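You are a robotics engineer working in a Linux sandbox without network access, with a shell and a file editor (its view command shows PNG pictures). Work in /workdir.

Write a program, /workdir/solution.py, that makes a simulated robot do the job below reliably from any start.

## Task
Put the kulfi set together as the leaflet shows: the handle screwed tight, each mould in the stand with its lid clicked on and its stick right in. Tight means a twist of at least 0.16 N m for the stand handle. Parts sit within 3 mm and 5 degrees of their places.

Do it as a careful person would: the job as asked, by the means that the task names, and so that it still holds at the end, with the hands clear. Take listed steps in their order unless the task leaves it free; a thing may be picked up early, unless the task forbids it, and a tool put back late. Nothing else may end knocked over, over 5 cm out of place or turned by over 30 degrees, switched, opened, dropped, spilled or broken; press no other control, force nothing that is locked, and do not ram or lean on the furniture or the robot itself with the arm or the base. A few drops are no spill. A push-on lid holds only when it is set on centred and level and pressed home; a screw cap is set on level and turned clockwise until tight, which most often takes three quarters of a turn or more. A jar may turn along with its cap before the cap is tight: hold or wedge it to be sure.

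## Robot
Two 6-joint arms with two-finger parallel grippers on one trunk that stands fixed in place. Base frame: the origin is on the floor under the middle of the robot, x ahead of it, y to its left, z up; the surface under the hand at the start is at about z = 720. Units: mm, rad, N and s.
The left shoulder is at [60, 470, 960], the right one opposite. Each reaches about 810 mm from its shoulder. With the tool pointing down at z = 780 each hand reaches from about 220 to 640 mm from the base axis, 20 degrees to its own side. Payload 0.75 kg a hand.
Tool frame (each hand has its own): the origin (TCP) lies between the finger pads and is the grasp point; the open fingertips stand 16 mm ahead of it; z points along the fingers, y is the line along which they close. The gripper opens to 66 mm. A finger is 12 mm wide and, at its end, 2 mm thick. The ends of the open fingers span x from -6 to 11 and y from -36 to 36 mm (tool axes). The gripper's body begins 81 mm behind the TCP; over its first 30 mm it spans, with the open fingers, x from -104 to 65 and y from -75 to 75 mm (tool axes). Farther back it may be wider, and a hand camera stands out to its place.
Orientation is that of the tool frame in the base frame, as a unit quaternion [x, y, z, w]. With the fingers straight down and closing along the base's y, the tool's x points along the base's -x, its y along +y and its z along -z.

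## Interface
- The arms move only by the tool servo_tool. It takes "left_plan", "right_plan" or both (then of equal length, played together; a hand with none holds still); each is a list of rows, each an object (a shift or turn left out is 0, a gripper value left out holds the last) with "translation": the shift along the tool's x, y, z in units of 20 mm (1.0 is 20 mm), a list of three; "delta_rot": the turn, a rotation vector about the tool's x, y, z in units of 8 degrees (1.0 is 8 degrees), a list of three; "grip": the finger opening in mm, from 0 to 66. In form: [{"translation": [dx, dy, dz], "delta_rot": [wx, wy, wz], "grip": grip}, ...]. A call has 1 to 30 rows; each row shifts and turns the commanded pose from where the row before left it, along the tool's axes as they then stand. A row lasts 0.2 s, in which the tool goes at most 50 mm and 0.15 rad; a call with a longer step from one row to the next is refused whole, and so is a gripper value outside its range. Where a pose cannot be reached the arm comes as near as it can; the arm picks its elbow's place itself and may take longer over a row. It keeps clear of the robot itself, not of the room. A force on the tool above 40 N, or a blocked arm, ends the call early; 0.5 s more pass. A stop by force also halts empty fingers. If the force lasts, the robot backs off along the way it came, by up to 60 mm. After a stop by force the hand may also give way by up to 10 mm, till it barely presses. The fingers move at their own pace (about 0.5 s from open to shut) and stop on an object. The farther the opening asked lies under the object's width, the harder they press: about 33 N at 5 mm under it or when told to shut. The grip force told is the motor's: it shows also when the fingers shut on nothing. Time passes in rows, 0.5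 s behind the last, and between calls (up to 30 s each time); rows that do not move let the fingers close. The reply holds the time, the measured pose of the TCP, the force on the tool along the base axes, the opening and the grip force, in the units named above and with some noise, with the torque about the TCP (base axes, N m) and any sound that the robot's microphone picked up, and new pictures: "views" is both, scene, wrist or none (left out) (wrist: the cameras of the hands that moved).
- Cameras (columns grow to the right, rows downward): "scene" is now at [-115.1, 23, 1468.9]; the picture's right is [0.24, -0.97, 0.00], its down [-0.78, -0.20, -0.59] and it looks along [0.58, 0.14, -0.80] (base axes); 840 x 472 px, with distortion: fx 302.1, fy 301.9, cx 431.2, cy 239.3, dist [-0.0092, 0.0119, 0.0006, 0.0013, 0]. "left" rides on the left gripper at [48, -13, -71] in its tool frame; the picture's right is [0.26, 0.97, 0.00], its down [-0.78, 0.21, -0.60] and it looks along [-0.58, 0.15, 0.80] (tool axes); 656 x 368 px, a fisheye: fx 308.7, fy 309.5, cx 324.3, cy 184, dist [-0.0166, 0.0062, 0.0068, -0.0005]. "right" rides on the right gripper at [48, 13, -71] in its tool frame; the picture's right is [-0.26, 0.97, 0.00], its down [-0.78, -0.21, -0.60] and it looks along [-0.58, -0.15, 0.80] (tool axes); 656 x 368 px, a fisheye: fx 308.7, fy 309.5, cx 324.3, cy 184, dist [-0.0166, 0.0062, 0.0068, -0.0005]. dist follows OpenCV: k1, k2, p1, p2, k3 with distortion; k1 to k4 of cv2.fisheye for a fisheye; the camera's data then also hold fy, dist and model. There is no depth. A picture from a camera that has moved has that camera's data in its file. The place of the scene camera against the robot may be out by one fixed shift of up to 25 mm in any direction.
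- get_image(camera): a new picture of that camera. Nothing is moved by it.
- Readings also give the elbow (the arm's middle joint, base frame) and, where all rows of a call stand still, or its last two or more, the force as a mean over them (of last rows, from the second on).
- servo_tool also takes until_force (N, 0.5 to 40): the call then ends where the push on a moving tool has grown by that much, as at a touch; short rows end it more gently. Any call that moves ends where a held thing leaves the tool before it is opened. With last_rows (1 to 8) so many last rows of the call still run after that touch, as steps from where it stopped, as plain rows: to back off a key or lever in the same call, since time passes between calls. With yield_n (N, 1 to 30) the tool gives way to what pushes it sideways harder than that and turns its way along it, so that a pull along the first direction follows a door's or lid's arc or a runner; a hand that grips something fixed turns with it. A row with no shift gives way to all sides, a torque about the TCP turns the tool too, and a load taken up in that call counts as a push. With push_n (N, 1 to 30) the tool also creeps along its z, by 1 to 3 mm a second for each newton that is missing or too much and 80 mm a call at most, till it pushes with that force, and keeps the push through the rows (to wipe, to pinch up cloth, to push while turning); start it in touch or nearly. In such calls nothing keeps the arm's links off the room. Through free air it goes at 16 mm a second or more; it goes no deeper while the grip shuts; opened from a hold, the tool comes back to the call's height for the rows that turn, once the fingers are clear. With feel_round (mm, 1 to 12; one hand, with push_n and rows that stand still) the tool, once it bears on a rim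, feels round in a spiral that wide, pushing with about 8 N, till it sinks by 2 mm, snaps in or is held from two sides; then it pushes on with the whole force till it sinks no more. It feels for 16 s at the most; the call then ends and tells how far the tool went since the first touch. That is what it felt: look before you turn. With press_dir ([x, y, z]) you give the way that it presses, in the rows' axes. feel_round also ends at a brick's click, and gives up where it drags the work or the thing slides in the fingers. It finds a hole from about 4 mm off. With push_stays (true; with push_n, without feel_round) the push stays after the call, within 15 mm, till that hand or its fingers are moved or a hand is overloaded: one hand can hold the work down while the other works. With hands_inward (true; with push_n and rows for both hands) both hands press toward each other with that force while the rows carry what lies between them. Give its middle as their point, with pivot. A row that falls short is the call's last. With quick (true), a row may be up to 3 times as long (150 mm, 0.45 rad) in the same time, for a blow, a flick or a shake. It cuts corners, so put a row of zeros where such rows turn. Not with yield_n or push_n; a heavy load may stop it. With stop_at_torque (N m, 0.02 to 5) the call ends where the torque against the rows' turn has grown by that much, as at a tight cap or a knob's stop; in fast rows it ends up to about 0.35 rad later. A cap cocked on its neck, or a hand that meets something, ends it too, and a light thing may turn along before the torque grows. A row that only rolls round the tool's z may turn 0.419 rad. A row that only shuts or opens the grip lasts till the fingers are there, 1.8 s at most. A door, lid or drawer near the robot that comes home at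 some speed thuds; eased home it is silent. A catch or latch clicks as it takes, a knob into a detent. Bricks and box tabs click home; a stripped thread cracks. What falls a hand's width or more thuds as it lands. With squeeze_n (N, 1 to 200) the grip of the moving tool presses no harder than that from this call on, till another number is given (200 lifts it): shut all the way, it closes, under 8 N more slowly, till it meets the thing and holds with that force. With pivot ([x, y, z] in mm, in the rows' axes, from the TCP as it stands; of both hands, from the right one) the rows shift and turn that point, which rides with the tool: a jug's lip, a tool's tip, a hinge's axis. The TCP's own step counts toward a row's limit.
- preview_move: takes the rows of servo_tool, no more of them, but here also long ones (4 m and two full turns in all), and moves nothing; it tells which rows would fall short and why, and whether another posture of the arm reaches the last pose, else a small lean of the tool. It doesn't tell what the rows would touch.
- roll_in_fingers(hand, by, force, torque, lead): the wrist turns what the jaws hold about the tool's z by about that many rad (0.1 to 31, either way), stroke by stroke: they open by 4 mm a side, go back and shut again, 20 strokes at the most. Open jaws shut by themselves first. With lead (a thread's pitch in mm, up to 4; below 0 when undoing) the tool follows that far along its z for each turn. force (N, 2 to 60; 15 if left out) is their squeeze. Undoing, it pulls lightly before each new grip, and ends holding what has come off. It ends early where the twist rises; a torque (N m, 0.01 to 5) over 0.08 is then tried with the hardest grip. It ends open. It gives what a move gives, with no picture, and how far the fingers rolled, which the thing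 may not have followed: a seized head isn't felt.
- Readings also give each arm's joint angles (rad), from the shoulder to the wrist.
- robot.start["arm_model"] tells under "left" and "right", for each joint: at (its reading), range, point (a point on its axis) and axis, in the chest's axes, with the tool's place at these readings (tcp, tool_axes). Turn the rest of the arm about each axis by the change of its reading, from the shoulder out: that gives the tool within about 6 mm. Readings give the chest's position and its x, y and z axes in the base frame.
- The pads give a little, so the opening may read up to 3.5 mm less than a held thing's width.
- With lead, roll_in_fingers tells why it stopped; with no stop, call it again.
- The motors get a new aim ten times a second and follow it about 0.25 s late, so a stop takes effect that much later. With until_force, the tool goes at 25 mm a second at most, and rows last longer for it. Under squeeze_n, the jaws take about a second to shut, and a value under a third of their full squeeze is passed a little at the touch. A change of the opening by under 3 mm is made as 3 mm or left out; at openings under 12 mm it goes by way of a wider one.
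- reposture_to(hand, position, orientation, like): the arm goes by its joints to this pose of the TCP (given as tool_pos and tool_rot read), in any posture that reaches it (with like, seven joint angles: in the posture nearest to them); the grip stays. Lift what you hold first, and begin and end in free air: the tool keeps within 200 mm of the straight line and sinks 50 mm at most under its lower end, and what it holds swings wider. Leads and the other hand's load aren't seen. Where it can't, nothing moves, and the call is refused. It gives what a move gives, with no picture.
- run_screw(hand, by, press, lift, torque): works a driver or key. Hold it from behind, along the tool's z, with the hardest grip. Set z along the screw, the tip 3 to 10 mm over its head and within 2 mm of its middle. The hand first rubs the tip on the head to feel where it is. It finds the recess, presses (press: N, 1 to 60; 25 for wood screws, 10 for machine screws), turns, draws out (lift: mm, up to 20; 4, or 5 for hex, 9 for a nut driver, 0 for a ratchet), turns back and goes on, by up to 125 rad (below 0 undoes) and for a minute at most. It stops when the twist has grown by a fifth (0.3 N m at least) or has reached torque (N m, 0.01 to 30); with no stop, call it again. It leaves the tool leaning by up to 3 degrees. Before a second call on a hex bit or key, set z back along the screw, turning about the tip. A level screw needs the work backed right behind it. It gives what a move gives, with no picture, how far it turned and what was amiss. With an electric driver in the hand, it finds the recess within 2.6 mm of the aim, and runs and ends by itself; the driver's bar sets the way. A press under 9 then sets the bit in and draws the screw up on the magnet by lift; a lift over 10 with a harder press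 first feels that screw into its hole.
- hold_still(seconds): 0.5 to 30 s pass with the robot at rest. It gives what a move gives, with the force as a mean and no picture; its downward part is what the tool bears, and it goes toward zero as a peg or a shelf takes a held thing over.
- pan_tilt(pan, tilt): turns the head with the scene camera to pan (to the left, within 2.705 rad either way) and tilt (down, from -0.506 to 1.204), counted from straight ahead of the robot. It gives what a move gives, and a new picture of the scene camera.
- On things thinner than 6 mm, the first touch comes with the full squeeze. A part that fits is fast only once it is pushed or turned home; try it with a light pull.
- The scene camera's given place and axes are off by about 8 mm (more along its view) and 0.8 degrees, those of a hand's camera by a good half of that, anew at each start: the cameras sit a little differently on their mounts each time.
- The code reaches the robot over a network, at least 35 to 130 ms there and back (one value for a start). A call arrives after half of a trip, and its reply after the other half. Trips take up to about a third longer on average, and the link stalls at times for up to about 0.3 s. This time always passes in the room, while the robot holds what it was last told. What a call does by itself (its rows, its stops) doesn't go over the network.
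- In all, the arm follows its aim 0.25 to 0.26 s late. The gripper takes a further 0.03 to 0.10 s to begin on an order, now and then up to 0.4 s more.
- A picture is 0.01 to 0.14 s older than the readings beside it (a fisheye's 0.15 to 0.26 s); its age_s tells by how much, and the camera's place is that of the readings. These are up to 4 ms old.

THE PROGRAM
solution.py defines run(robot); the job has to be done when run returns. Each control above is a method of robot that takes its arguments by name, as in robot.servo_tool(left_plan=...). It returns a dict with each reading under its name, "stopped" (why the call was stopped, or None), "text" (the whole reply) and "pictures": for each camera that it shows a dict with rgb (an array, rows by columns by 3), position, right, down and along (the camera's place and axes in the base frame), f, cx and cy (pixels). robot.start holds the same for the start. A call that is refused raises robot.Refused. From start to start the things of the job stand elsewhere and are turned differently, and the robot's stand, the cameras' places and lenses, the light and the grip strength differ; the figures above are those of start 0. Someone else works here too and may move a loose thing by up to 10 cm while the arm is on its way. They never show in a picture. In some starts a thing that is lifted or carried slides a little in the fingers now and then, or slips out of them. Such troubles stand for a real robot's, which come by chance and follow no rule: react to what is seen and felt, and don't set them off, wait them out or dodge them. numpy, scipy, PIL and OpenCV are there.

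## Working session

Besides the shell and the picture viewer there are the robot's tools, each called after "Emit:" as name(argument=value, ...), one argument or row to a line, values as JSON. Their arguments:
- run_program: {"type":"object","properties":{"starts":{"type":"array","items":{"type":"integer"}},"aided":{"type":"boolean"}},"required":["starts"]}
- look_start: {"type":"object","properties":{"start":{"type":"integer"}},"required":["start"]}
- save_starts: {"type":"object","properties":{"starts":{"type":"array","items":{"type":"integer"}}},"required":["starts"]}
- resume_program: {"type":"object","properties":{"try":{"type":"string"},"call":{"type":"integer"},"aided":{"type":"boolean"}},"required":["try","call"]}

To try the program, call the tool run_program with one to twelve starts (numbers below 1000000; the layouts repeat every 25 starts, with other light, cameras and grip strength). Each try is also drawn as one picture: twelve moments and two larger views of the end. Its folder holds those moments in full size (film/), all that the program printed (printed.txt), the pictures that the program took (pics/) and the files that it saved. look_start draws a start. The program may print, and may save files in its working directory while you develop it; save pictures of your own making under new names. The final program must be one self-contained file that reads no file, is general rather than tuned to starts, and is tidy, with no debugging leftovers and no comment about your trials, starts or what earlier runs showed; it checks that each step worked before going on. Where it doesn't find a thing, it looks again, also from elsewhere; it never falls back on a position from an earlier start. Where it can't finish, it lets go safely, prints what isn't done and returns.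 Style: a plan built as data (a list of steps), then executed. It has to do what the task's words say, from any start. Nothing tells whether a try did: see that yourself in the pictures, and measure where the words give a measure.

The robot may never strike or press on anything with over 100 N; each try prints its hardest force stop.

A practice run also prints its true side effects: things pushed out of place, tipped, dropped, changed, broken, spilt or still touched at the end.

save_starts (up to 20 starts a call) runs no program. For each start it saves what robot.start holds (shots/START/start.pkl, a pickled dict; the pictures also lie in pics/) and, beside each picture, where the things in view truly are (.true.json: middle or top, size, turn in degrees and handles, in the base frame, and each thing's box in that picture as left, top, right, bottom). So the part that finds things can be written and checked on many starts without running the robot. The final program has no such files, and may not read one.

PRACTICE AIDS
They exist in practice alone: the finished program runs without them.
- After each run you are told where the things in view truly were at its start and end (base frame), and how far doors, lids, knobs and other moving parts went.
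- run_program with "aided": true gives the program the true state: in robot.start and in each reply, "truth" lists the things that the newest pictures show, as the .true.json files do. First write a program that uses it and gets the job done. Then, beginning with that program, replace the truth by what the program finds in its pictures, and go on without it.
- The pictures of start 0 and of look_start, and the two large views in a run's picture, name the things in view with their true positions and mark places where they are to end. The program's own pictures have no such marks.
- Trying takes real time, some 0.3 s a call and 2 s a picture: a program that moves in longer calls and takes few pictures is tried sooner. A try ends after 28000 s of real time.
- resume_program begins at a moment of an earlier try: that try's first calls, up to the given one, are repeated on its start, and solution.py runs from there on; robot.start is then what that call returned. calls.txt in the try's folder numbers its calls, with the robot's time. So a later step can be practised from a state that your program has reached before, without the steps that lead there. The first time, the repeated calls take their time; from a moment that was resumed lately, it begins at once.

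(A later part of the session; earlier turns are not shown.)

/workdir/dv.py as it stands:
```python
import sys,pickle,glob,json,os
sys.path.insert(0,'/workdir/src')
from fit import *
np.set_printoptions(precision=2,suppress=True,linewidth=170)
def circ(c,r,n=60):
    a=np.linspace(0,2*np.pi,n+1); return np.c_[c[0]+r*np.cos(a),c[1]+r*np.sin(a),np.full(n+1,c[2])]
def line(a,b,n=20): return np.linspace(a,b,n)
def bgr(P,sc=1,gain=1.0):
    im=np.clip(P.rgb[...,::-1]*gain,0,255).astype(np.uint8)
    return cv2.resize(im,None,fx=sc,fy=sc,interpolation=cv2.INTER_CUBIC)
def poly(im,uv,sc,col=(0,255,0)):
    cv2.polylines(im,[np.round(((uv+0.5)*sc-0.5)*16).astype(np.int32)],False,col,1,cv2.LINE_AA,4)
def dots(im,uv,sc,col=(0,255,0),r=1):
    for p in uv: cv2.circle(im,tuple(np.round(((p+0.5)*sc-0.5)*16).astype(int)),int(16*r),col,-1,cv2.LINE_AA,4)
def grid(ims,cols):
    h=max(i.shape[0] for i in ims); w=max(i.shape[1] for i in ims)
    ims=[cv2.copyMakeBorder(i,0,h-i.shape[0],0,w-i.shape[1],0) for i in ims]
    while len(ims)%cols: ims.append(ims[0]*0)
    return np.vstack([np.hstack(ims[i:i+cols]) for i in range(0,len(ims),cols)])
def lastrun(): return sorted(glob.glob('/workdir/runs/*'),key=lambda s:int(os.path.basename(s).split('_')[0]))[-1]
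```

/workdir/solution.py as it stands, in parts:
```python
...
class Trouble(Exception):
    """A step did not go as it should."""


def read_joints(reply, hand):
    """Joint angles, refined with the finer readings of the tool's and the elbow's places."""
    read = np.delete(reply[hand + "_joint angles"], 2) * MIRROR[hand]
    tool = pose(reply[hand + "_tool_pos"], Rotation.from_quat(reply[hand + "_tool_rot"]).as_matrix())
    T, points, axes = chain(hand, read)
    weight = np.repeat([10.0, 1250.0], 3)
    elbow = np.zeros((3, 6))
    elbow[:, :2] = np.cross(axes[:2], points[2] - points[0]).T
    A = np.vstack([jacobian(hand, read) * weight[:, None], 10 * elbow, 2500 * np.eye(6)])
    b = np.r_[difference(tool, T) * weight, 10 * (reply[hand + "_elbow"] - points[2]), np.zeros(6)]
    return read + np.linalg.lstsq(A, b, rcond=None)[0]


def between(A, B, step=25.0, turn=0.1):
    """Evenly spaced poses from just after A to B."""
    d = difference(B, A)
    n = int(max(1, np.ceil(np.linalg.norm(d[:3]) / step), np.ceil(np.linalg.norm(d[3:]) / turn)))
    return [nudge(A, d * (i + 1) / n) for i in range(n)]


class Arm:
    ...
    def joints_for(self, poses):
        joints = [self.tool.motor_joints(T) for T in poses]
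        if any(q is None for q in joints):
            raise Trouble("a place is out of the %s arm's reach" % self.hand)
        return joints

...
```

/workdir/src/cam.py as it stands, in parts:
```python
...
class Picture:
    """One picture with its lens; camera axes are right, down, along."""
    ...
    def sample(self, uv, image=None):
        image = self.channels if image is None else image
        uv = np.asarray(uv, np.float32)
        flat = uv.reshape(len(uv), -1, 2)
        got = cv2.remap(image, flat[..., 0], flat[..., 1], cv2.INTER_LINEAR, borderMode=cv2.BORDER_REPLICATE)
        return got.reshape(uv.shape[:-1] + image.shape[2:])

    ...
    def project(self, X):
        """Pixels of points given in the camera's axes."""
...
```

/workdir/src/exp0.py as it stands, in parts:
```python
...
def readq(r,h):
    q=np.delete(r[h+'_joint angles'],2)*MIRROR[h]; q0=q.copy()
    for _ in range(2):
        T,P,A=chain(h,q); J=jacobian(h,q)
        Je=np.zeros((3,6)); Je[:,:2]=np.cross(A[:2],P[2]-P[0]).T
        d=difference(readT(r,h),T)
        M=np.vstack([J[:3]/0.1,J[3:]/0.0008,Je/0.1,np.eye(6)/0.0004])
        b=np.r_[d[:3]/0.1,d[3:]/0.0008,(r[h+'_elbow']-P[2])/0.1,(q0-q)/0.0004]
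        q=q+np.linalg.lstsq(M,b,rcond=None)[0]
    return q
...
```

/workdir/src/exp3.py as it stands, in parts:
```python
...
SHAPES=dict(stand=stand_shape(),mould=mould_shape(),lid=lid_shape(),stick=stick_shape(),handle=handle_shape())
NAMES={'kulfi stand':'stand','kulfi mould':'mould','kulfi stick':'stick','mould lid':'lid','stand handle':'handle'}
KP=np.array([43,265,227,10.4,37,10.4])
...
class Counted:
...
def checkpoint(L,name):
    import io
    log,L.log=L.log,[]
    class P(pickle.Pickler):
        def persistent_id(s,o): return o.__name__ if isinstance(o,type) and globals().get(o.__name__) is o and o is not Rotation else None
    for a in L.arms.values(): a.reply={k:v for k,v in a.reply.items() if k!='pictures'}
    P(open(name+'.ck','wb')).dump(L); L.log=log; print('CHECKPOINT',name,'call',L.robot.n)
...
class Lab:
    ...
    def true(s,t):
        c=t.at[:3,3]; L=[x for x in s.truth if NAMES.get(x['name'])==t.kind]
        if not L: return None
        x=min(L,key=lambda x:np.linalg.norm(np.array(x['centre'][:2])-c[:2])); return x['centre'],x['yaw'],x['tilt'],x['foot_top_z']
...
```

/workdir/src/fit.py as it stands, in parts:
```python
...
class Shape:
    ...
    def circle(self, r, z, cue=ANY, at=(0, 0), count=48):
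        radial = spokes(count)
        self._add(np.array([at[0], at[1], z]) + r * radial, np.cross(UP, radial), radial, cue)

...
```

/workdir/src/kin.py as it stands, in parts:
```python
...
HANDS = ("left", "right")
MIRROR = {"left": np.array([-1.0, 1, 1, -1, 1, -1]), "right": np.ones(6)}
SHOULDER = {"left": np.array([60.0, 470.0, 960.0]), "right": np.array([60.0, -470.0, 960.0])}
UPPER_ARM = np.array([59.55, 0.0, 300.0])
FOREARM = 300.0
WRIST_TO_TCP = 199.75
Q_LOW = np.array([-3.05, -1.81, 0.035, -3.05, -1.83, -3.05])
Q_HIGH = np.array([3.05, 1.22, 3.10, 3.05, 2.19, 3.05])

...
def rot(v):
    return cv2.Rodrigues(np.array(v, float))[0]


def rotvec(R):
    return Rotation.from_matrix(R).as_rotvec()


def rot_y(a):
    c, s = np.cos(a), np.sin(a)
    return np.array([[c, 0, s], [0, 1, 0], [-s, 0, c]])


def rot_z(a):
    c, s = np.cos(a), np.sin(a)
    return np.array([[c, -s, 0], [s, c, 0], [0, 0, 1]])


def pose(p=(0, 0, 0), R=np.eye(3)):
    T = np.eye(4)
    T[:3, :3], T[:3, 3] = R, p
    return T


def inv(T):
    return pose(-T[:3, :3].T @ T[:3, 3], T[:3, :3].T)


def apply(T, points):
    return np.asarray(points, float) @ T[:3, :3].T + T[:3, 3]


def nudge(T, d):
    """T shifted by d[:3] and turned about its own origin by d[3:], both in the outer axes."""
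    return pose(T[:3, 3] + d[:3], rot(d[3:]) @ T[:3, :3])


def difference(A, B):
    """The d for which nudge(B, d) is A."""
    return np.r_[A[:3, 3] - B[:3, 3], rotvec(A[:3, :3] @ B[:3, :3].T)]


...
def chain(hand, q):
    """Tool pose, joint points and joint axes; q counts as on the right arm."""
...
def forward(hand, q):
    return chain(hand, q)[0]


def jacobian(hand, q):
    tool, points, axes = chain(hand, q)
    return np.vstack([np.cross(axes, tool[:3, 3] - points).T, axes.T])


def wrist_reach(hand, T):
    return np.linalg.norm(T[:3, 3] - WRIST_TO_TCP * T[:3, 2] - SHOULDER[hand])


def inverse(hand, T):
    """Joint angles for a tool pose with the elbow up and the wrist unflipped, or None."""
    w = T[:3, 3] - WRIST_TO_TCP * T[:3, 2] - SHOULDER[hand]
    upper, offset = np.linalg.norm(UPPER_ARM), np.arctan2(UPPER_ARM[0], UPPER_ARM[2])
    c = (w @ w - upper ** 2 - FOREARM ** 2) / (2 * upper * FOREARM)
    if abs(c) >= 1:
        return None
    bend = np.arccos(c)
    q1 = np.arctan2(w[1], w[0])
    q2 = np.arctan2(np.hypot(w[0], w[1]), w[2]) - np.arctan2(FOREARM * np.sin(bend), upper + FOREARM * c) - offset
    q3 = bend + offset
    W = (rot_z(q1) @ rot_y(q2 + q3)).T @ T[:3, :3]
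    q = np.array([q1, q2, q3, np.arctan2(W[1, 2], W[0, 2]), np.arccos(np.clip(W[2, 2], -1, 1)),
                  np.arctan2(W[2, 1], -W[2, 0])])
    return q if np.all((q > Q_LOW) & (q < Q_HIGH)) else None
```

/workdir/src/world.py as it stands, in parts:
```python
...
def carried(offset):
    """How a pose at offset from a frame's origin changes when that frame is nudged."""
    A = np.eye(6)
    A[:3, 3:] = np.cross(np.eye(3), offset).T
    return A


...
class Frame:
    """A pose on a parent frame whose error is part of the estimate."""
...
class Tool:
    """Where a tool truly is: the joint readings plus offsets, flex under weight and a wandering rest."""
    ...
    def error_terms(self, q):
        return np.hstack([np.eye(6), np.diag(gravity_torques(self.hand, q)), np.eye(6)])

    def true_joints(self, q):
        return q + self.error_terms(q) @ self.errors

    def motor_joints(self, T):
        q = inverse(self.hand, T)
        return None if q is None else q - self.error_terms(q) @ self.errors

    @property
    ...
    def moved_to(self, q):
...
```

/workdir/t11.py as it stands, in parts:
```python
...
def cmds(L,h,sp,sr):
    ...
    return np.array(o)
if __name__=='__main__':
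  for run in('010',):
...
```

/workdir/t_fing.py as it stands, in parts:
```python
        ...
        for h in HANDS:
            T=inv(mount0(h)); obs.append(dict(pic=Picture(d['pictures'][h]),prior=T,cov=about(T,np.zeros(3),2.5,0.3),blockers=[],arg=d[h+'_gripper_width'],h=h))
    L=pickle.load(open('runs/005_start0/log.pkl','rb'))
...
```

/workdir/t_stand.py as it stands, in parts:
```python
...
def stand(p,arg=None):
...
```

```bash
cd /workdir && cat src/exp5.py && cat t12.py | head -60 && head -60 runs/010_start0/printed.txt | cut -c1-220
```

```text
def run(robot):
    q0={'left':inverse('left',pose([440,300,950],hand_axes(-0.5,0))),'right':inverse('right',pose([400,-150,950],hand_axes(0.2,0.5)))}
    aim={h:forward(h,read_joints(robot.start,h)) for h in HANDS}; log=[]
    def go(Q,rest=1,tag='',m=1):
        plans={}
        n=max(len(between(aim[h],forward(h,Q[h]))) for h in HANDS)*m
        for h in HANDS:
            rows=[]; d=difference(forward(h,Q[h]),aim[h]); A0=aim[h]
            for i in range(n):
                T=nudge(A0,d*(i+1)/n); step=inv(aim[h])@T; aim[h]=T
                rows.append({"translation": (step[:3, 3] / 20).tolist(),"delta_rot": (rotvec(step[:3, :3]) / np.radians(8)).tolist()})
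            plans[h+'_plan']=rows+[{"translation":[0,0,0]}]*rest
        r=robot.servo_tool(**plans); rec(r,Q,tag)
    def rec(r,Q,tag): log.append(dict(tag=tag,t=r['time'],aim={h:Q[h].copy() for h in HANDS},q={h:read_joints(r,h) for h in HANDS},w={h:np.r_[r[h+'_force'],r[h+'_moment']] for h in HANDS}))
    go(q0,3,'start'); Q={h:q0[h].copy() for h in HANDS}; S=np.array([1.5,3,2.5,1.5,1.5,1.5])*1e-3
    def cart(d,tag,m=1):
        for h in HANDS:
            R=rot_z(q0[h][0]); Q[h]=inverse(h,nudge(forward(h,Q[h]),np.r_[R@d[:3],R@d[3:]]))
        go(Q,0,tag,m)
    cart([10,0,-10,0,0,0],'pre')
    for i in range(20): cart([0.5,0,-1,0,0,0],'shift')
    for i in range(8): cart([1,0,-2,0,0,0],'slowshift',10)
    for i in range(24): cart([0.3,0,-0.3,0,0.0015,0],'pitch')
    for i in range(8): cart([1,0,-2,0,0.005,0],'slowpitch',10)
    for i in range(5):
        cart([-10,0,20,0,0,0],'B'); cart([10,0,-20,0,0,0],'A')
    for i in range(5):
        cart([-10,0,20,0,0.03,0],'Br'); cart([10,0,-20,0,-0.03,0],'Ar')
    for i in range(20): cart([0,0.7,0,0,0,0],'side')
    for i in range(6): cart([0,0,0,0,0,0],'zero')
    for i in range(10): cart([0,0,0,0,0,0.3],'roll')
    pickle.dump(log,open('log.pkl','wb'))
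from t11 import cmds,qz,st
from dv import *
import importlib
src=open('t9.py').read().split("for h in HANDS:")[0]; exec(src)
for o in ('zyz','zxz','yxz','YXZ','zxy','ZXY'): H[o]=lambda R,o=o:Rotation.from_euler(o,qz(R.as_euler(o),0.01))
B=np.array([5,12,7,3,2,4])*1e-3
for h in HANDS:
  D=[]
  for run,cut in(('009',None),('010',-10)):
    L=pickle.load(open(f'runs/{run}_start0/log.pkl','rb'))[:cut]; C=np.array(cmds(L,h,.1,0)); Q=np.array([l['q'][h] for l in L]); A=np.array([inverse(h,c) for c in C])
    D.append((C[1:],Q[:-1],Q[1:],A[1:]))
  C,Q0,Q,A=[np.concatenate(x) for x in zip(*D)]; Ji=np.array([np.linalg.inv(jacobian(h,a)) for a in A]); R=Rotation.from_matrix(C[:,:3,:3])
  def cost(x,f):
    R1=Rotation.from_rotvec(x[3:6]*1e-2)*R; P=C[:,:3,3]+x[:3]
    d=np.c_[np.round(P)-P,(f(R1)*R1.inv()).as_rotvec()]; a=A+np.einsum('nij,nj->ni',Ji,d)+x[6:12]*1e-2; b=B*np.exp(x[12:])
    return np.sqrt(((np.clip(Q0,a-b,a+b)-Q)**2).mean(0))*1e3
  H['none']=lambda R:R
  out=[]
  for k,f in H.items():
    x0=np.r_[np.zeros(6),np.median(Q-A,0)*100,np.zeros(6)]; best=(9,x0)
    for i in range(2500):
        x=best[1].copy()
        if i<1500:
            if i%3: x[3:6]=rng.uniform(-.8,.8,3)
            else: x[:3]=rng.uniform(-.5,.5,3)
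        else: x+=rng.normal(size=18)*0.1*(rng.random(18)<.2)
        c=cost(x,f)
        if c.mean()<best[0]: best=(c.mean(),x,c)
    out.append((best[0],k,best))
  for c,k,b in sorted(out,key=lambda o:o[0])[:5]+[o for o in out if o[1]=='none']: print(h,k,round(c,2),b[2],b[1])
```

```bash
cd /workdir && cat dv.py | head -40; cat t11.py | head -30; cat > t13.py <<'E'
from dv import *
from t11 import cmds
np.set_printoptions(precision=1,suppress=True,linewidth=170)
L=pickle.load(open('runs/010_start0/log.pkl','rb'))
h='left'
C=cmds(L,h,.1,0)
for l,c in list(zip(L,C))[:80]:
    a=inverse(h,c); print(l['tag'].ljust(10),(a-inverse(h,C[0]))*1e3,(l['q'][h]-L[0]['q'][h])*1e3)
E
python3 t13.py | tail -80
```

```text
import sys,pickle,glob,json,os
sys.path.insert(0,'/workdir/src')
from fit import *
np.set_printoptions(precision=2,suppress=True,linewidth=170)
def circ(c,r,n=60):
    a=np.linspace(0,2*np.pi,n+1); return np.c_[c[0]+r*np.cos(a),c[1]+r*np.sin(a),np.full(n+1,c[2])]
def line(a,b,n=20): return np.linspace(a,b,n)
def bgr(P,sc=1,gain=1.0):
    im=np.clip(P.rgb[...,::-1]*gain,0,255).astype(np.uint8)
    return cv2.resize(im,None,fx=sc,fy=sc,interpolation=cv2.INTER_CUBIC)
def poly(im,uv,sc,col=(0,255,0)):
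    cv2.polylines(im,[np.round(((uv+0.5)*sc-0.5)*16).astype(np.int32)],False,col,1,cv2.LINE_AA,4)
def dots(im,uv,sc,col=(0,255,0),r=1):
    for p in uv: cv2.circle(im,tuple(np.round(((p+0.5)*sc-0.5)*16).astype(int)),int(16*r),col,-1,cv2.LINE_AA,4)
def grid(ims,cols):
    h=max(i.shape[0] for i in ims); w=max(i.shape[1] for i in ims)
    ims=[cv2.copyMakeBorder(i,0,h-i.shape[0],0,w-i.shape[1],0) for i in ims]
    while len(ims)%cols: ims.append(ims[0]*0)
    return np.vstack([np.hstack(ims[i:i+cols]) for i in range(0,len(ims),cols)])
def lastrun(): return sorted(glob.glob('/workdir/runs/*'),key=lambda s:int(os.path.basename(s).split('_')[0]))[-1]
from dv import *
from arm import *
st=pickle.load(open('shots/0/start.pkl','rb'))
def qz(x,s): return np.round(x/s)*s if s else x
def gs(M,a,b):
    A=unit(M[:,a]); B=unit(M[:,b]-A*(A@M[:,b])); O=np.zeros((3,3)); O[:,a]=A; O[:,b]=B; c=3-a-b; O[:,c]=np.cross(O[:,(c+1)%3],O[:,(c+2)%3]); return O
Ro=Rotation.from_matrix
H={'none':lambda R:R}
for s in (0.01,0.005,0.001): H['quat%.4f'%s]=lambda R,s=s:Rotation.from_quat(qz(Ro(R).as_quat(),s)).as_matrix()
H['mat']=lambda R:Ro(qz(R,.01)).as_matrix()
for a,b in((2,1),(2,0),(0,1)): H['gs%d%d'%(a,b)]=lambda R,a=a,b=b:gs(qz(R,.01),a,b)
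for s in (0.01,np.radians(.5)):
    H['rv%.4f'%s]=lambda R,s=s:rot(qz(rotvec(R),s))
    for o in('xyz','XYZ','zyz'): H[o+'%.4f'%s]=lambda R,s=s,o=o:Rotation.from_euler(o,qz(Ro(R).as_euler(o),s)).as_matrix()
def cmds(L,h,sp,sr):
    aim={k:forward(k,read_joints(st,k)) for k in HANDS}; C=pose(st[h+'_tool_pos'],Rotation.from_quat(st[h+'_tool_rot']).as_matrix()); out=[]
    for l in L:
        if l['tag']!='hold':
            n=max(len(between(aim[k],forward(k,l['aim'][k]))) for k in HANDS)*(10 if 'slow' in l['tag'] else 1)
            d=difference(forward(h,l['aim'][h]),aim[h]); A0=a=aim[h]
            for i in range(n):
                T=nudge(A0,d*(i+1)/n); s=inv(a)@T; a=T; C=C@pose(qz(s[:3,3],sp),rot(qz(rotvec(s[:3,:3]),sr)))
            aim={k:forward(k,l['aim'][k]) for k in HANDS}
        out.append(C)
    return out
def play(a,q,b,c):
    x=np.clip(q[:-1],a[1:]+c-b,a[1:]+c+b); return x-q[1:]
def fit(A,Q):
    o=[]
    for j in range(6):
start      [0. 0. 0. 0. 0. 0.] [0. 0. 0. 0. 0. 0.]
pre        [  0.   41.6 -26.3   0.  -15.3   0. ] [ -0.3  39.5  -9.9   0.3 -15.7  -0.1]
shift      [ -0.1  44.2 -26.6   0.  -17.5  -0.1] [  0.3  45.5 -12.9   0.1 -17.8   0. ]
shift      [ -0.2  46.8 -27.    0.  -19.7  -0.2] [  0.3  45.5 -12.9   0.1 -17.8   0. ]
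shift      [ -0.3  49.4 -27.4   0.  -21.9  -0.3] [ -1.4  48.  -13.    0.5 -21.4  -0.3]
shift      [ -0.3  52.  -27.8   0.  -24.1  -0.3] [ -1.   53.3 -15.4  -0.  -23.   -0.2]
shift      [ -0.4  54.6 -28.2   0.  -26.3  -0.4] [ -2.9  54.8 -15.6   0.7 -24.9  -0.2]
shift      [ -0.5  57.2 -28.7   0.  -28.5  -0.5] [ -2.   58.9 -15.8  -0.1 -27.8  -0. ]
shift      [ -0.6  59.8 -29.1   0.  -30.7  -0.6] [ -1.8  59.9 -15.6  -0.  -29.6   0. ]
shift      [ -0.7  62.5 -29.6   0.  -32.9  -0.7] [ -2.4  64.8 -17.5   0.3 -31.7  -0.1]
shift      [ -0.8  65.1 -30.1   0.  -35.   -0.8] [ -2.1  66.2 -17.8   0.1 -34.   -0.1]
shift      [ -0.9  67.7 -30.6   0.  -37.2  -0.9] [ -2.1  67.4 -17.8   0.  -35.1  -0.1]
shift      [ -1.   70.4 -31.1   0.  -39.3  -1. ] [ -2.3  72.1 -17.9   0.4 -40.4  -0.1]
shift      [ -1.1  73.  -31.6   0.  -41.4  -1.1] [ -1.9  73.5 -18.2   0.2 -41.8  -0. ]
shift      [ -1.2  75.7 -32.1   0.  -43.6  -1.2] [ -2.   75.8 -18.7   0.1 -43.6  -0. ]
shift      [ -1.3  78.4 -32.7   0.  -45.7  -1.3] [ -1.8  79.3 -20.8   0.  -44.2  -0. ]
shift      [ -1.3  81.  -33.3   0.  -47.8  -1.3] [ -2.4  80.6 -21.2   0.4 -48.9  -0.2]
shift      [ -1.4  83.7 -33.8   0.  -49.9  -1.4] [ -1.8  83.6 -21.4   0.5 -49.1  -0. ]
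shift      [ -1.5  86.4 -34.4   0.  -52.   -1.5] [ -2.4  84.9 -21.1   0.3 -52.9  -0.1]
shift      [ -1.6  89.1 -35.    0.  -54.1  -1.6] [ -1.8  87.5 -20.7   0.1 -54.6  -0. ]
shift      [ -1.7  91.8 -35.6   0.  -56.1  -1.7] [ -1.9  93.1 -23.6   0.6 -55.8  -0.1]
shift      [ -1.8  94.5 -36.3   0.  -58.2  -1.8] [ -1.9  93.3 -23.8   0.6 -57.7  -0.1]
slowshift  [ -2.   99.9 -37.6   0.  -62.3  -2. ] [ -2.   97.5 -24.1   0.  -61.4  -0.1]
slowshift  [ -2.1 105.4 -39.    0.  -66.4  -2.1] [ -3.4 105.7 -24.2   0.4 -67.1   0. ]
slowshift  [ -2.3 110.8 -40.4   0.  -70.5  -2.3] [ -3.2 112.7 -29.7   0.5 -69.5   0.1]
slowshift  [ -2.5 116.3 -41.8   0.  -74.5  -2.5] [ -4.9 118.  -30.1   0.7 -73.9  -0.3]
slowshift  [ -2.7 121.8 -43.4   0.  -78.4  -2.7] [ -3.9 122.2 -29.4   0.1 -79.1  -0.1]
slowshift  [ -2.8 127.3 -45.    0.  -82.4  -2.8] [ -3.9 128.6 -31.6   0.2 -82.   -0.1]
slowshift  [ -3.  132.9 -46.6   0.  -86.3  -3. ] [ -4.  134.5 -36.1   0.3 -84.1  -0.1]
slowshift  [ -3.2 138.5 -48.3   0.  -90.2  -3.2] [ -3.7 137.9 -36.2   0.4 -90.1  -0. ]
pitch      [ -3.2 140.7 -50.8  -0.  -88.4  -3.2] [ -3.1 141.  -36.1   0.3 -90.5   0.1]
pitch      [ -3.3 142.9 -53.3  -0.  -86.6  -3.3] [ -3.2 141.7 -36.5   0.3 -90.6   0.1]
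pitch      [ -3.3 145.1 -55.7  -0.  -84.9  -3.3] [ -3.7 143.8 -38.1  -0.  -91.   -0. ]
pitch      [ -3.4 147.4 -58.2  -0.  -83.1  -3.4] [ -3.7 143.8 -38.1  -0.  -91.   -0. ]
pitch      [ -3.4 149.6 -60.7  -0.  -81.4  -3.4] [ -3.4 155.1 -52.2  -0.2 -78.3   1.3]
pitch      [ -3.5 151.8 -63.2  -0.  -79.6  -3.5] [ -3.5 155.  -52.4  -0.3 -78.3   1.3]
pitch      [ -3.5 154.  -65.7  -0.  -77.8  -3.5] [ -3.5 155.  -52.4  -0.3 -78.3   1.3]
pitch      [ -3.6 156.3 -68.2  -0.  -76.1  -3.5] [ -3.6 160.6 -57.4  -0.5 -78.9   1.2]
pitch      [ -3.6 158.5 -70.7  -0.1 -74.3  -3.6] [ -3.8 160.6 -57.4  -0.3 -78.9   1.7]
pitch      [ -3.7 160.7 -73.2  -0.1 -72.5  -3.6] [ -3.8 160.6 -57.4  -0.3 -78.9   1.7]
pitch      [ -3.7 163.  -75.7  -0.1 -70.8  -3.7] [ -3.8 160.6 -57.4  -0.3 -78.9   1.7]
pitch      [ -3.8 165.2 -78.2  -0.1 -69.   -3.7] [ -3.4 171.2 -71.8  -0.3 -66.3   1.8]
pitch      [ -3.8 167.4 -80.7  -0.1 -67.2  -3.8] [ -3.5 171.3 -72.   -0.1 -64.4   1.7]
pitch      [ -3.8 169.7 -83.2  -0.1 -65.4  -3.8] [ -3.5 171.4 -72.   -0.1 -64.5   1.7]
pitch      [ -3.9 171.9 -85.7  -0.1 -63.7  -3.9] [ -3.6 175.7 -76.4   0.2 -64.4   1.7]
pitch      [ -3.9 174.1 -88.3  -0.1 -61.9  -3.9] [ -3.6 175.7 -76.4   0.2 -64.4   1.7]
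pitch      [ -4.  176.4 -90.8  -0.1 -60.1  -3.9] [ -3.6 175.7 -76.4   0.2 -64.4   1.7]
pitch      [ -4.  178.6 -93.3  -0.1 -58.3  -4. ] [ -4.8 177.8 -76.8   0.4 -64.8  -0.2]
pitch      [ -4.1 180.9 -95.8  -0.1 -56.5  -4. ] [ -5.2 186.  -90.6   0.  -50.9  -0.2]
pitch      [ -4.1 183.1 -98.3  -0.1 -54.7  -4.1] [ -5.2 186.  -90.6   0.  -50.9  -0.2]
pitch      [  -4.2  185.3 -100.9   -0.2  -53.    -4.1] [ -4.8 189.1 -91.3  -0.3 -50.5  -0.1]
pitch      [  -4.2  187.6 -103.4   -0.2  -51.2   -4.2] [ -4.8 189.1 -91.3  -0.3 -50.5  -0.1]
pitch      [  -4.3  189.8 -105.9   -0.2  -49.4   -4.2] [ -5.  193.3 -95.8  -0.  -50.6  -0.2]
pitch      [  -4.3  192.1 -108.5   -0.2  -47.6   -4.2] [ -5.  193.3 -95.8  -0.  -50.6  -0.2]
slowpitch  [  -4.5  200.7 -115.3   -0.2  -44.4   -4.4] [  -5.3  203.8 -108.3    0.5  -38.7   -0.3]
slowpitch  [  -4.6  209.3 -122.    -0.2  -41.2   -4.5] [  -6.5  210.5 -109.4    0.5  -41.7   -0.5]
slowpitch  [  -4.8  217.9 -128.9   -0.3  -38.    -4.7] [  -7.2  218.3 -115.3    3.9  -40.7   -3.7]
slowpitch  [  -4.9  226.5 -135.7   -0.3  -34.8   -4.8] [  -7.5  230.4 -129.6    3.3  -28.3   -3.7]
slowpitch  [  -5.1  235.2 -142.6   -0.3  -31.5   -4.9] [  -7.6  236.4 -132.     3.5  -29.8   -1.7]
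slowpitch  [  -5.2  243.8 -149.6   -0.4  -28.2   -5.1] [  -7.3  251.3 -147.8    3.4  -19.1   -1.6]
slowpitch  [  -5.4  252.4 -156.6   -0.4  -24.9   -5.2] [  -7.3  257.4 -149.9    3.5  -19.9   -1.6]
slowpitch  [  -5.5  261.1 -163.6   -0.5  -21.5   -5.3] [  -7.7  260.4 -151.4    3.3  -22.7   -1.7]
B          [  -5.6  204.  -139.5   -0.5   11.5   -5.5] [  -7.8  231.2 -140.9    1.9    9.    -1.6]
A          [  -5.5  261.1 -163.6   -0.5  -21.5   -5.3] [  -6.9  261.7 -150.3    1.4  -16.2   -1.4]
B          [  -5.6  204.  -139.5   -0.5   11.5   -5.5] [  -7.7  233.  -145.1    2.1   10.2   -1.6]
A          [  -5.5  261.1 -163.6   -0.5  -21.5   -5.3] [  -7.1  263.  -153.2    1.5  -15.6   -1.5]
B          [  -5.6  204.  -139.5   -0.5   11.5   -5.5] [  -7.7  234.6 -147.2    1.6   12.    -1.6]
A          [  -5.5  261.1 -163.6   -0.5  -21.5   -5.3] [  -6.7  261.7 -153.4    1.5  -13.7   -1.4]
B          [  -5.6  204.  -139.5   -0.5   11.5   -5.5] [  -7.8  230.6 -144.3    2.1   12.6   -1.5]
A          [  -5.5  261.1 -163.6   -0.5  -21.5   -5.3] [  -7.3  259.3 -150.4    1.6  -14.1   -1.5]
B          [  -5.6  204.  -139.5   -0.5   11.5   -5.5] [  -8.3  230.1 -143.3    1.6   12.    -1.7]
A          [  -5.5  261.1 -163.6   -0.5  -21.5   -5.3] [  -8.6  260.4 -151.8    1.4  -14.2   -1.8]
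Br         [  -5.5  223.8 -170.3   -0.6   52.5   -5.3] [  -9.3  254.8 -164.4    1.6   52.4   -1.7]
Ar         [  -5.4  260.8 -163.3   -0.5  -21.5   -5.2] [  -8.9  263.3 -166.1    3.7  -11.    -5.2]
Br         [  -5.4  223.5 -170.1   -0.6   52.6   -5.2] [  -9.6  251.1 -165.3    4.1   48.2   -5.2]
Ar         [  -5.2  260.5 -163.1   -0.4  -21.5   -5.1] [  -8.4  263.9 -165.9    3.4  -15.8   -3.5]
Br         [  -5.3  223.3 -169.9   -0.6   52.6   -5.1] [  -9.9  254.9 -165.7    2.4   50.5   -3.6]
Ar         [  -5.1  260.3 -162.8   -0.4  -21.5   -5. ] [  -9.1  266.2 -165.5    2.3   -8.6   -3.5]
Br         [  -5.1  223.  -169.6   -0.6   52.6   -5. ] [  -9.6  251.9 -165.4    2.    50.    -3.5]
Ar         [  -5.   260.  -162.6   -0.4  -21.5   -4.9] [  -8.7  262.5 -166.3    1.7   -8.9   -3.4]
```

```bash
cd /workdir && cat > t14.py <<'E'
from dv import *
def truth(n):
    T={}
    for f in glob.glob(f'shots/{n}/pics/*.true.json'):
        d=json.load(open(f)); d=d if isinstance(d,list) else d['things']
        for t in d: T[(t['name'],tuple(t['centre']))]=t
    return list(T.values())
if __name__=='__main__':
  ims=[]
  for n in range(20):
    T=truth(n); im=np.full((300,400,3),255,np.uint8); px=lambda p:(int(200-p[1]*0.28),int(295-p[0]*0.28))
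    for h in HANDS:
        cv2.circle(im,px(SHOULDER[h]),4,(0,0,0),-1); cv2.circle(im,px(SHOULDER[h]),int(590*.28),(200,200,200),1)
    for t in T:
        R=rot_z(np.radians(t['yaw'])); c=np.array(t['centre']); s=np.array(t['size'])/2
        col={'kulfi stand':(0,0,0),'kulfi mould':(255,0,0),'kulfi stick':(0,160,0),'mould lid':(0,120,255),'stand handle':(200,0,200)}.get(t['name'],(120,120,120))
        cv2.polylines(im,[np.array([px(c+R@(s*[a,b,0])) for a,b in((1,1),(1,-1),(-1,-1),(-1,1))])],True,col,1,cv2.LINE_AA)
    cv2.putText(im,str(n),(5,15),0,.5,(0,0,0)); ims.append(im)
    L=[t for t in T if t['name']=='leaflet']
    if L:
        L=L[0]; R=rot_z(np.radians(L['yaw']))
        d=lambda t:abs(((np.array(t['centre'])-L['centre'])@R)[1])-96
        print(n,L['yaw'],{k:int(min([d(t) for t in T if t['name']==k] or [999])) for k in('kulfi stand','kulfi mould','kulfi stick','mould lid','stand handle')},set(t['name'] for t in T)-{'kulfi stand','kulfi mould','kulfi stick','mould lid','stand handle','leaflet','stick block'})
  cv2.imwrite('v/a.png',grid(ims,4))
E
python3 t14.py
```

```text
3 -105.0 {'kulfi stand': 284, 'kulfi mould': 217, 'kulfi stick': 83, 'mould lid': 259, 'stand handle': 109} set()
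4 -103.0 {'kulfi stand': 158, 'kulfi mould': 127, 'kulfi stick': 48, 'mould lid': 147, 'stand handle': 68} set()
7 -90.0 {'kulfi stand': 223, 'kulfi mould': 97, 'kulfi stick': 76, 'mould lid': 180, 'stand handle': 90} set()
10 -88.0 {'kulfi stand': 211, 'kulfi mould': 207, 'kulfi stick': 87, 'mould lid': 276, 'stand handle': 42} set()
14 -97.0 {'kulfi stand': 162, 'kulfi mould': 176, 'kulfi stick': 63, 'mould lid': 180, 'stand handle': 87} set()
16 -98.0 {'kulfi stand': 278, 'kulfi mould': 209, 'kulfi stick': 69, 'mould lid': 260, 'stand handle': 82} set()
```

View /workdir/v/a.png

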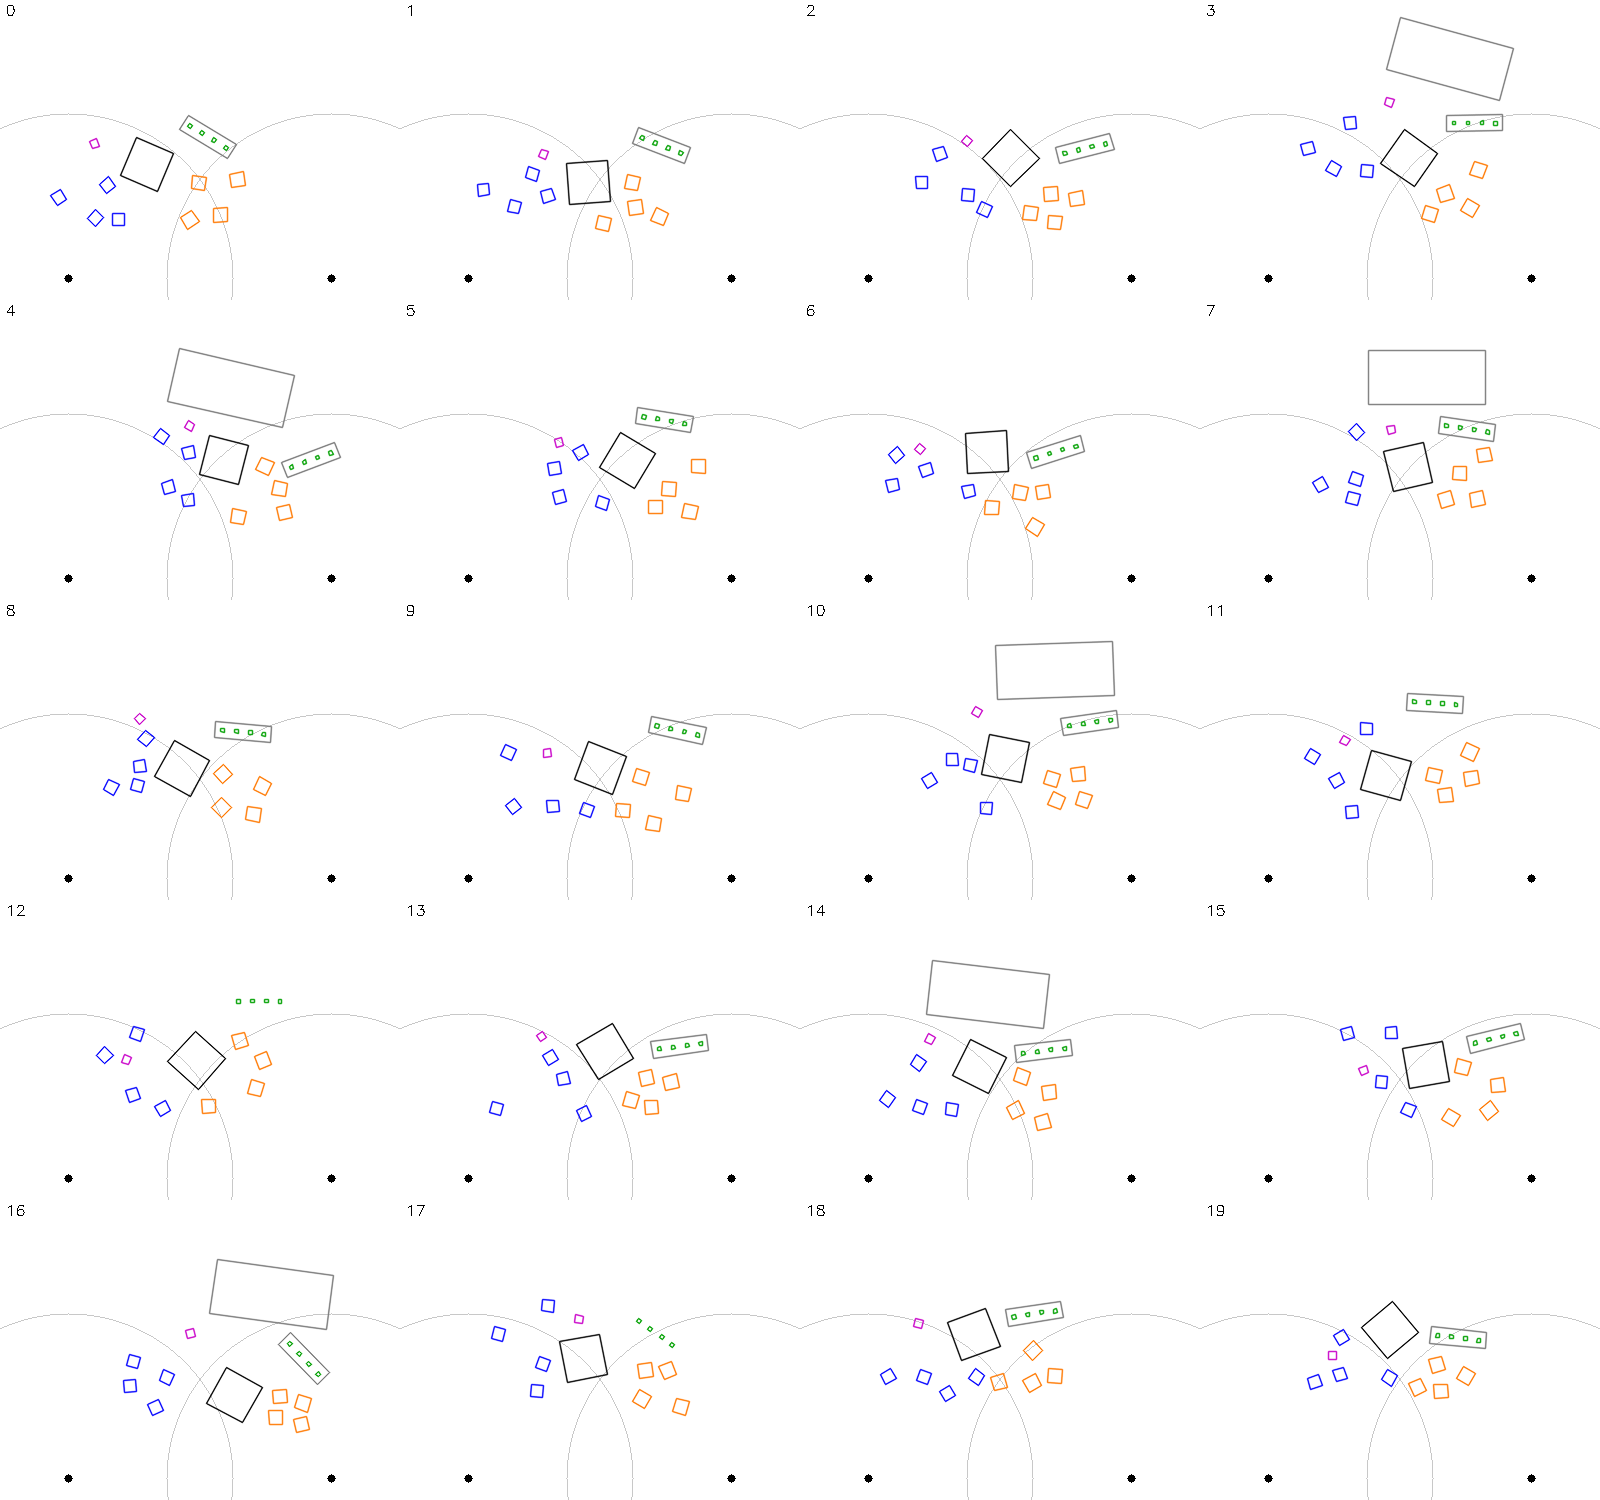

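```bash
cd /workdir
cp src/arm.py src/arm_old.py
cat > src/arm.py <<'E'
from world import *  #dev
# ---------------------------------------------------------------- moving a soft arm exactly

FRICTION = np.array([0.0045, 0.0125, 0.008, 0.003, 0.003, 0.0035])
SAG = np.array([0.0, -0.004, 0.0, 0.0, 0.002, 0.0])
STIFFNESS = np.array([43.0, 265.0, 227.0, 10.4, 37.0, 10.4]) * 1000
STILL = np.array([0.0005, 0.0006, 0.0008, 0.0012, 0.0012, 0.004])
OPEN = 66.0


class Trouble(Exception):
    """A step did not go as it should."""


def read_joints(reply, hand):
    """Joint angles, refined with the finer readings of the tool's and the elbow's places."""
    read = np.delete(reply[hand + "_joint angles"], 2) * MIRROR[hand]
    tool = pose(reply[hand + "_tool_pos"], Rotation.from_quat(reply[hand + "_tool_rot"]).as_matrix())
    T, points, axes = chain(hand, read)
    weight = np.repeat([10.0, 1250.0], 3)
    elbow = np.zeros((3, 6))
    elbow[:, :2] = np.cross(axes[:2], points[2] - points[0]).T
    A = np.vstack([jacobian(hand, read) * weight[:, None], 10 * elbow, 2500 * np.eye(6)])
    b = np.r_[difference(tool, T) * weight, 10 * (reply[hand + "_elbow"] - points[2]), np.zeros(6)]
    return read + np.linalg.lstsq(A, b, rcond=None)[0]


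def between(A, B, step=25.0, turn=0.1):
    """Evenly spaced poses from just after A to B."""
    d = difference(B, A)
    n = int(max(1, np.ceil(np.linalg.norm(d[:3]) / step), np.ceil(np.linalg.norm(d[3:]) / turn)))
    return [nudge(A, d * (i + 1) / n) for i in range(n)]


class Arm:
    """One arm. Each joint sticks until its aim leads it by more than its friction, so the aim gets that lead."""

    def __init__(self, robot, world, hand, on_reply):
        self.robot, self.hand, self.on_reply = robot, hand, on_reply
        self.tool = Tool(world, hand, read_joints(robot.start, hand))
        self.aim = forward(hand, self.tool.q)
        self.sag, self.friction, self.way = SAG.copy(), FRICTION.copy(), np.zeros(6)
        mount = inv(self.aim) @ Picture(robot.start["pictures"][hand]).given
        self.camera = Frame(world, self.tool, mount, np.repeat([3.8, 0.006], 3))
        self.held = None
        self.read(robot.start)

    @property
    def at(self):
        return self.tool.at

    def read(self, reply):
        self.tool.moved_to(read_joints(reply, self.hand))
        self.width = reply[self.hand + "_gripper_width"]
        self.force, self.moment = np.array(reply[self.hand + "_force"]), np.array(reply[self.hand + "_moment"])

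    def send(self, aims, rest=1, grip=None, turn=0.14, **options):
        """Play tool aims as rows; returns why the arm was stopped, or None."""
        rows = []
        for target in aims:
            for T in between(self.aim, target, 45.0, turn):
                step = inv(self.aim) @ T
                step[:3, 3] = step[:3, 3].round(1)
                rows.append({"translation": (step[:3, 3] / 20).tolist(),
                             "delta_rot": (rotvec(step[:3, :3]) / np.radians(8)).tolist()})
                self.aim = pose(apply(self.aim, step[:3, 3]), rot(rotvec(T[:3, :3])))
        rows += [{"translation": [0.0, 0.0, 0.0]} for _ in range(rest)]
        if grip is not None:
            rows[0]["grip"] = float(np.clip(grip, 0, OPEN))
        for first in range(0, len(rows), 30):
            reply = self.robot.servo_tool(**{self.hand + "_plan": rows[first:first + 30]}, **options)
            self.on_reply(reply)
            if reply["stopped"]:
                self.stay()
                return reply["stopped"]
        return None

    def stay(self):
        """Make the pose that is read the arm's aim, so that the aim is known again."""
        self.aim = forward(self.hand, self.tool.q)
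        try:
            self.on_reply(self.robot.reposture_to(
                hand=self.hand, position=self.aim[:3, 3].tolist(),
                orientation=Rotation.from_matrix(self.aim[:3, :3]).as_quat().tolist(),
                like=np.insert(self.tool.q * MIRROR[self.hand], 2, 0.0).tolist()))
        except self.robot.Refused as e:
            print("  stay refused", e)  #dev
            pass

    def lag(self):
        """How far the aim leads each joint, counted from the middle of the friction's band."""
        return solve(self.hand, self.aim) - self.tool.q - self.sag

    def learn_friction(self, way, gain):
        """Correct the friction's band after a free move that ended with the joints going that way."""
        lag = self.lag()
        pushed = np.where(way != 0, way, np.sign(lag) * (np.abs(lag) > self.friction))
        error = gain * np.clip(np.abs(pushed) * (lag - pushed * self.friction), -0.02, 0.02)
        widening = 0.3 * error * (pushed == -self.way)
        self.sag = np.clip(self.sag + error - widening, -0.06, 0.06)
        self.friction = np.clip(self.friction + pushed * widening, 0.4 * FRICTION, 2.5 * FRICTION)
        self.way = np.where(way != 0, way, self.way)

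    def track(self, joints, free=True, **options):
        """Follow true joint angles, one set a row."""
        last, way, aims = self.tool.q, np.zeros(6), []
        for q in map(self.tool.motor_joints, joints):
            moving = np.abs(q - last) > STILL
            turning = moving & (np.sign(q - last) != way)
            way = np.where(moving, np.sign(q - last), way)
            lead = self.sag + way * self.friction
            if turning[:3].any() and (not aims or np.abs(q - last).max() < 0.03):
                aims.append(forward(self.hand, last + lead))
            last = np.where(moving, q, last)
            aims.append(forward(self.hand, last + lead))
        stopped = self.send(aims, **options)
        if stopped:
            raise Trouble(stopped)
        if free:
            self.learn_friction(way * moving, 0.7)

    def move(self, *targets, step=15.0, **options):
        """In straight lines through true tool poses."""
        poses = [T for A, B in zip((self.at,) + targets, targets) for T in between(A, B, step)]
        joints = [inverse(self.hand, T) for T in poses]
        if any(q is None for q in joints):
            raise Trouble("a place is out of the %s arm's reach" % self.hand)
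        self.track(joints, **options)

    def creep(self, point, goal, free=True):
        """Shift the aim, without turning it, so that a point of the tool comes to goal."""
        before, lag, here = self.tool.q, self.lag(), apply(self.at, point)
        to_joints = np.linalg.inv(jacobian(self.hand, before))[:, :3]
        to_point = (carried(here - self.at[:3, 3]) @ jacobian(self.hand, self.tool.true_joints(before)))[:3]
        friction = np.maximum(self.friction, np.abs(lag))
        shift = wanted = goal - here
        for pitch in (2.0, 0.5, 0.15):
            shifts = shift + pitch * (np.indices((17, 17, 17)).reshape(3, -1).T - 8)
            lead = lag + shifts @ to_joints.T
            miss = (lead - np.clip(lead, -friction, friction)) @ to_point.T - wanted
            cost = (miss ** 2) @ (1, 1, 0.3) + 0.003 * ((shifts - wanted) ** 2).sum(1)
            shift = shifts[np.argmin(cost)]
        stopped = self.send(between(self.aim, shifted(self.aim, shift), 5.0))
        if stopped:
            raise Trouble(stopped)
        if free:
            moved = self.tool.q - before
            self.learn_friction(np.sign(moved) * (np.abs(moved) > STILL), 0.8)

    def settle(self, point, goal, across=0.6, up=1.2, tries=5):
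        for _ in range(tries):
            miss = goal - apply(self.at, point)
            print("    miss", miss.round(1))  #dev
            if np.hypot(miss[0], miss[1]) < across and abs(miss[2]) < up:
                break
            self.creep(point, goal)

    def press(self, force, point, rows=3, **options):
        """Aim so that, where it now rests, a point of the tool pushes with that force and no other."""
        q = self.tool.q
        lever = apply(self.at, point) - self.at[:3, 3]
        torques = jacobian(self.hand, self.tool.true_joints(q)).T @ np.r_[force, np.cross(lever, force)]
        d = difference(forward(self.hand, q + self.sag + torques / STIFFNESS), self.aim)
        return self.send([nudge(self.aim, d * (i + 1) / rows) for i in range(rows)], **options)

    def roll(self, angle, turn=0.4, **options):
        """Turn the last joint alone."""
        count = int(np.ceil(abs(angle) / turn))
        aims = [self.aim @ pose(R=rot_z(angle * (i + 1) / count)) for i in range(count)]
        return self.send(aims, turn=turn + 0.01, **options)

    def grip(self, width, **options):
        self.send([], grip=width, **options)
E
python3 - <<'E'
import re
s=open('/workdir/src/kin.py').read()
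i=s.index('def inverse(hand, T):')
s=s[:i]+'''def solve(hand, T):
    """Joint angles that come nearest to a tool pose, with the elbow up and the wrist unflipped."""
    w = T[:3, 3] - WRIST_TO_TCP * T[:3, 2] - SHOULDER[hand]
    upper, offset = np.linalg.norm(UPPER_ARM), np.arctan2(UPPER_ARM[0], UPPER_ARM[2])
    c = np.clip((w @ w - upper ** 2 - FOREARM ** 2) / (2 * upper * FOREARM), -1, 1)
    bend = np.arccos(c)
    q1 = np.arctan2(w[1], w[0])
    q2 = np.arctan2(np.hypot(w[0], w[1]), w[2]) - np.arctan2(FOREARM * np.sin(bend), upper + FOREARM * c) - offset
    q3 = bend + offset
    W = (rot_z(q1) @ rot_y(q2 + q3)).T @ T[:3, :3]
    return np.array([q1, q2, q3, np.arctan2(W[1, 2], W[0, 2]), np.arccos(np.clip(W[2, 2], -1, 1)),
                     np.arctan2(W[2, 1], -W[2, 0])])


def inverse(hand, T, reach=FULL_REACH):
    """Joint angles for a tool pose, or None if it is out of reach."""
    if wrist_reach(hand, T) > reach:
        return None
    q = solve(hand, T)
    return q if np.all((q > Q_LOW) & (q < Q_HIGH)) else None
'''
s=s.replace("WRIST_TO_TCP = 199.75\n","WRIST_TO_TCP = 199.75\nFULL_REACH, EASY_REACH = 603.0, 590.0\n")
s=s.replace('''def difference(A, B):''','''def shifted(T, offset):
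    return pose(T[:3, 3] + offset, T[:3, :3])


def difference(A, B):''')
open('/workdir/src/kin.py','w').write(s)
s=open('/workdir/src/world.py').read()
s=s.replace('''    def motor_joints(self, T):
        q = inverse(self.hand, T)
        return None if q is None else q - self.error_terms(q) @ self.errors
''','''    def motor_joints(self, q):
        return q - self.error_terms(q) @ self.errors
''')
open('/workdir/src/world.py','w').write(s)
E
cat > t15.py <<'E'
from dv import *
from t14 import truth
ims=[]
for n in range(20):
    st=pickle.load(open(f'shots/{n}/start.pkl','rb')); P=Picture(st['pictures']['scene'])
    X,Y=np.meshgrid(np.arange(1100,100,-3.5),np.arange(700,-700,-3.5),indexing='ij'); W=np.stack([X,Y,0*X+720],-1)
    uv=P.project(apply(inv(P.given),W)); im=P.sample(uv,np.ascontiguousarray(P.rgb[...,::-1])); cv2.putText(im,str(n),(5,15),0,.5,(0,255,255)); ims.append(im)
cv2.imwrite('v/a.png',grid(ims,4))
E
python3 t15.py
```

```text
(no output)
```

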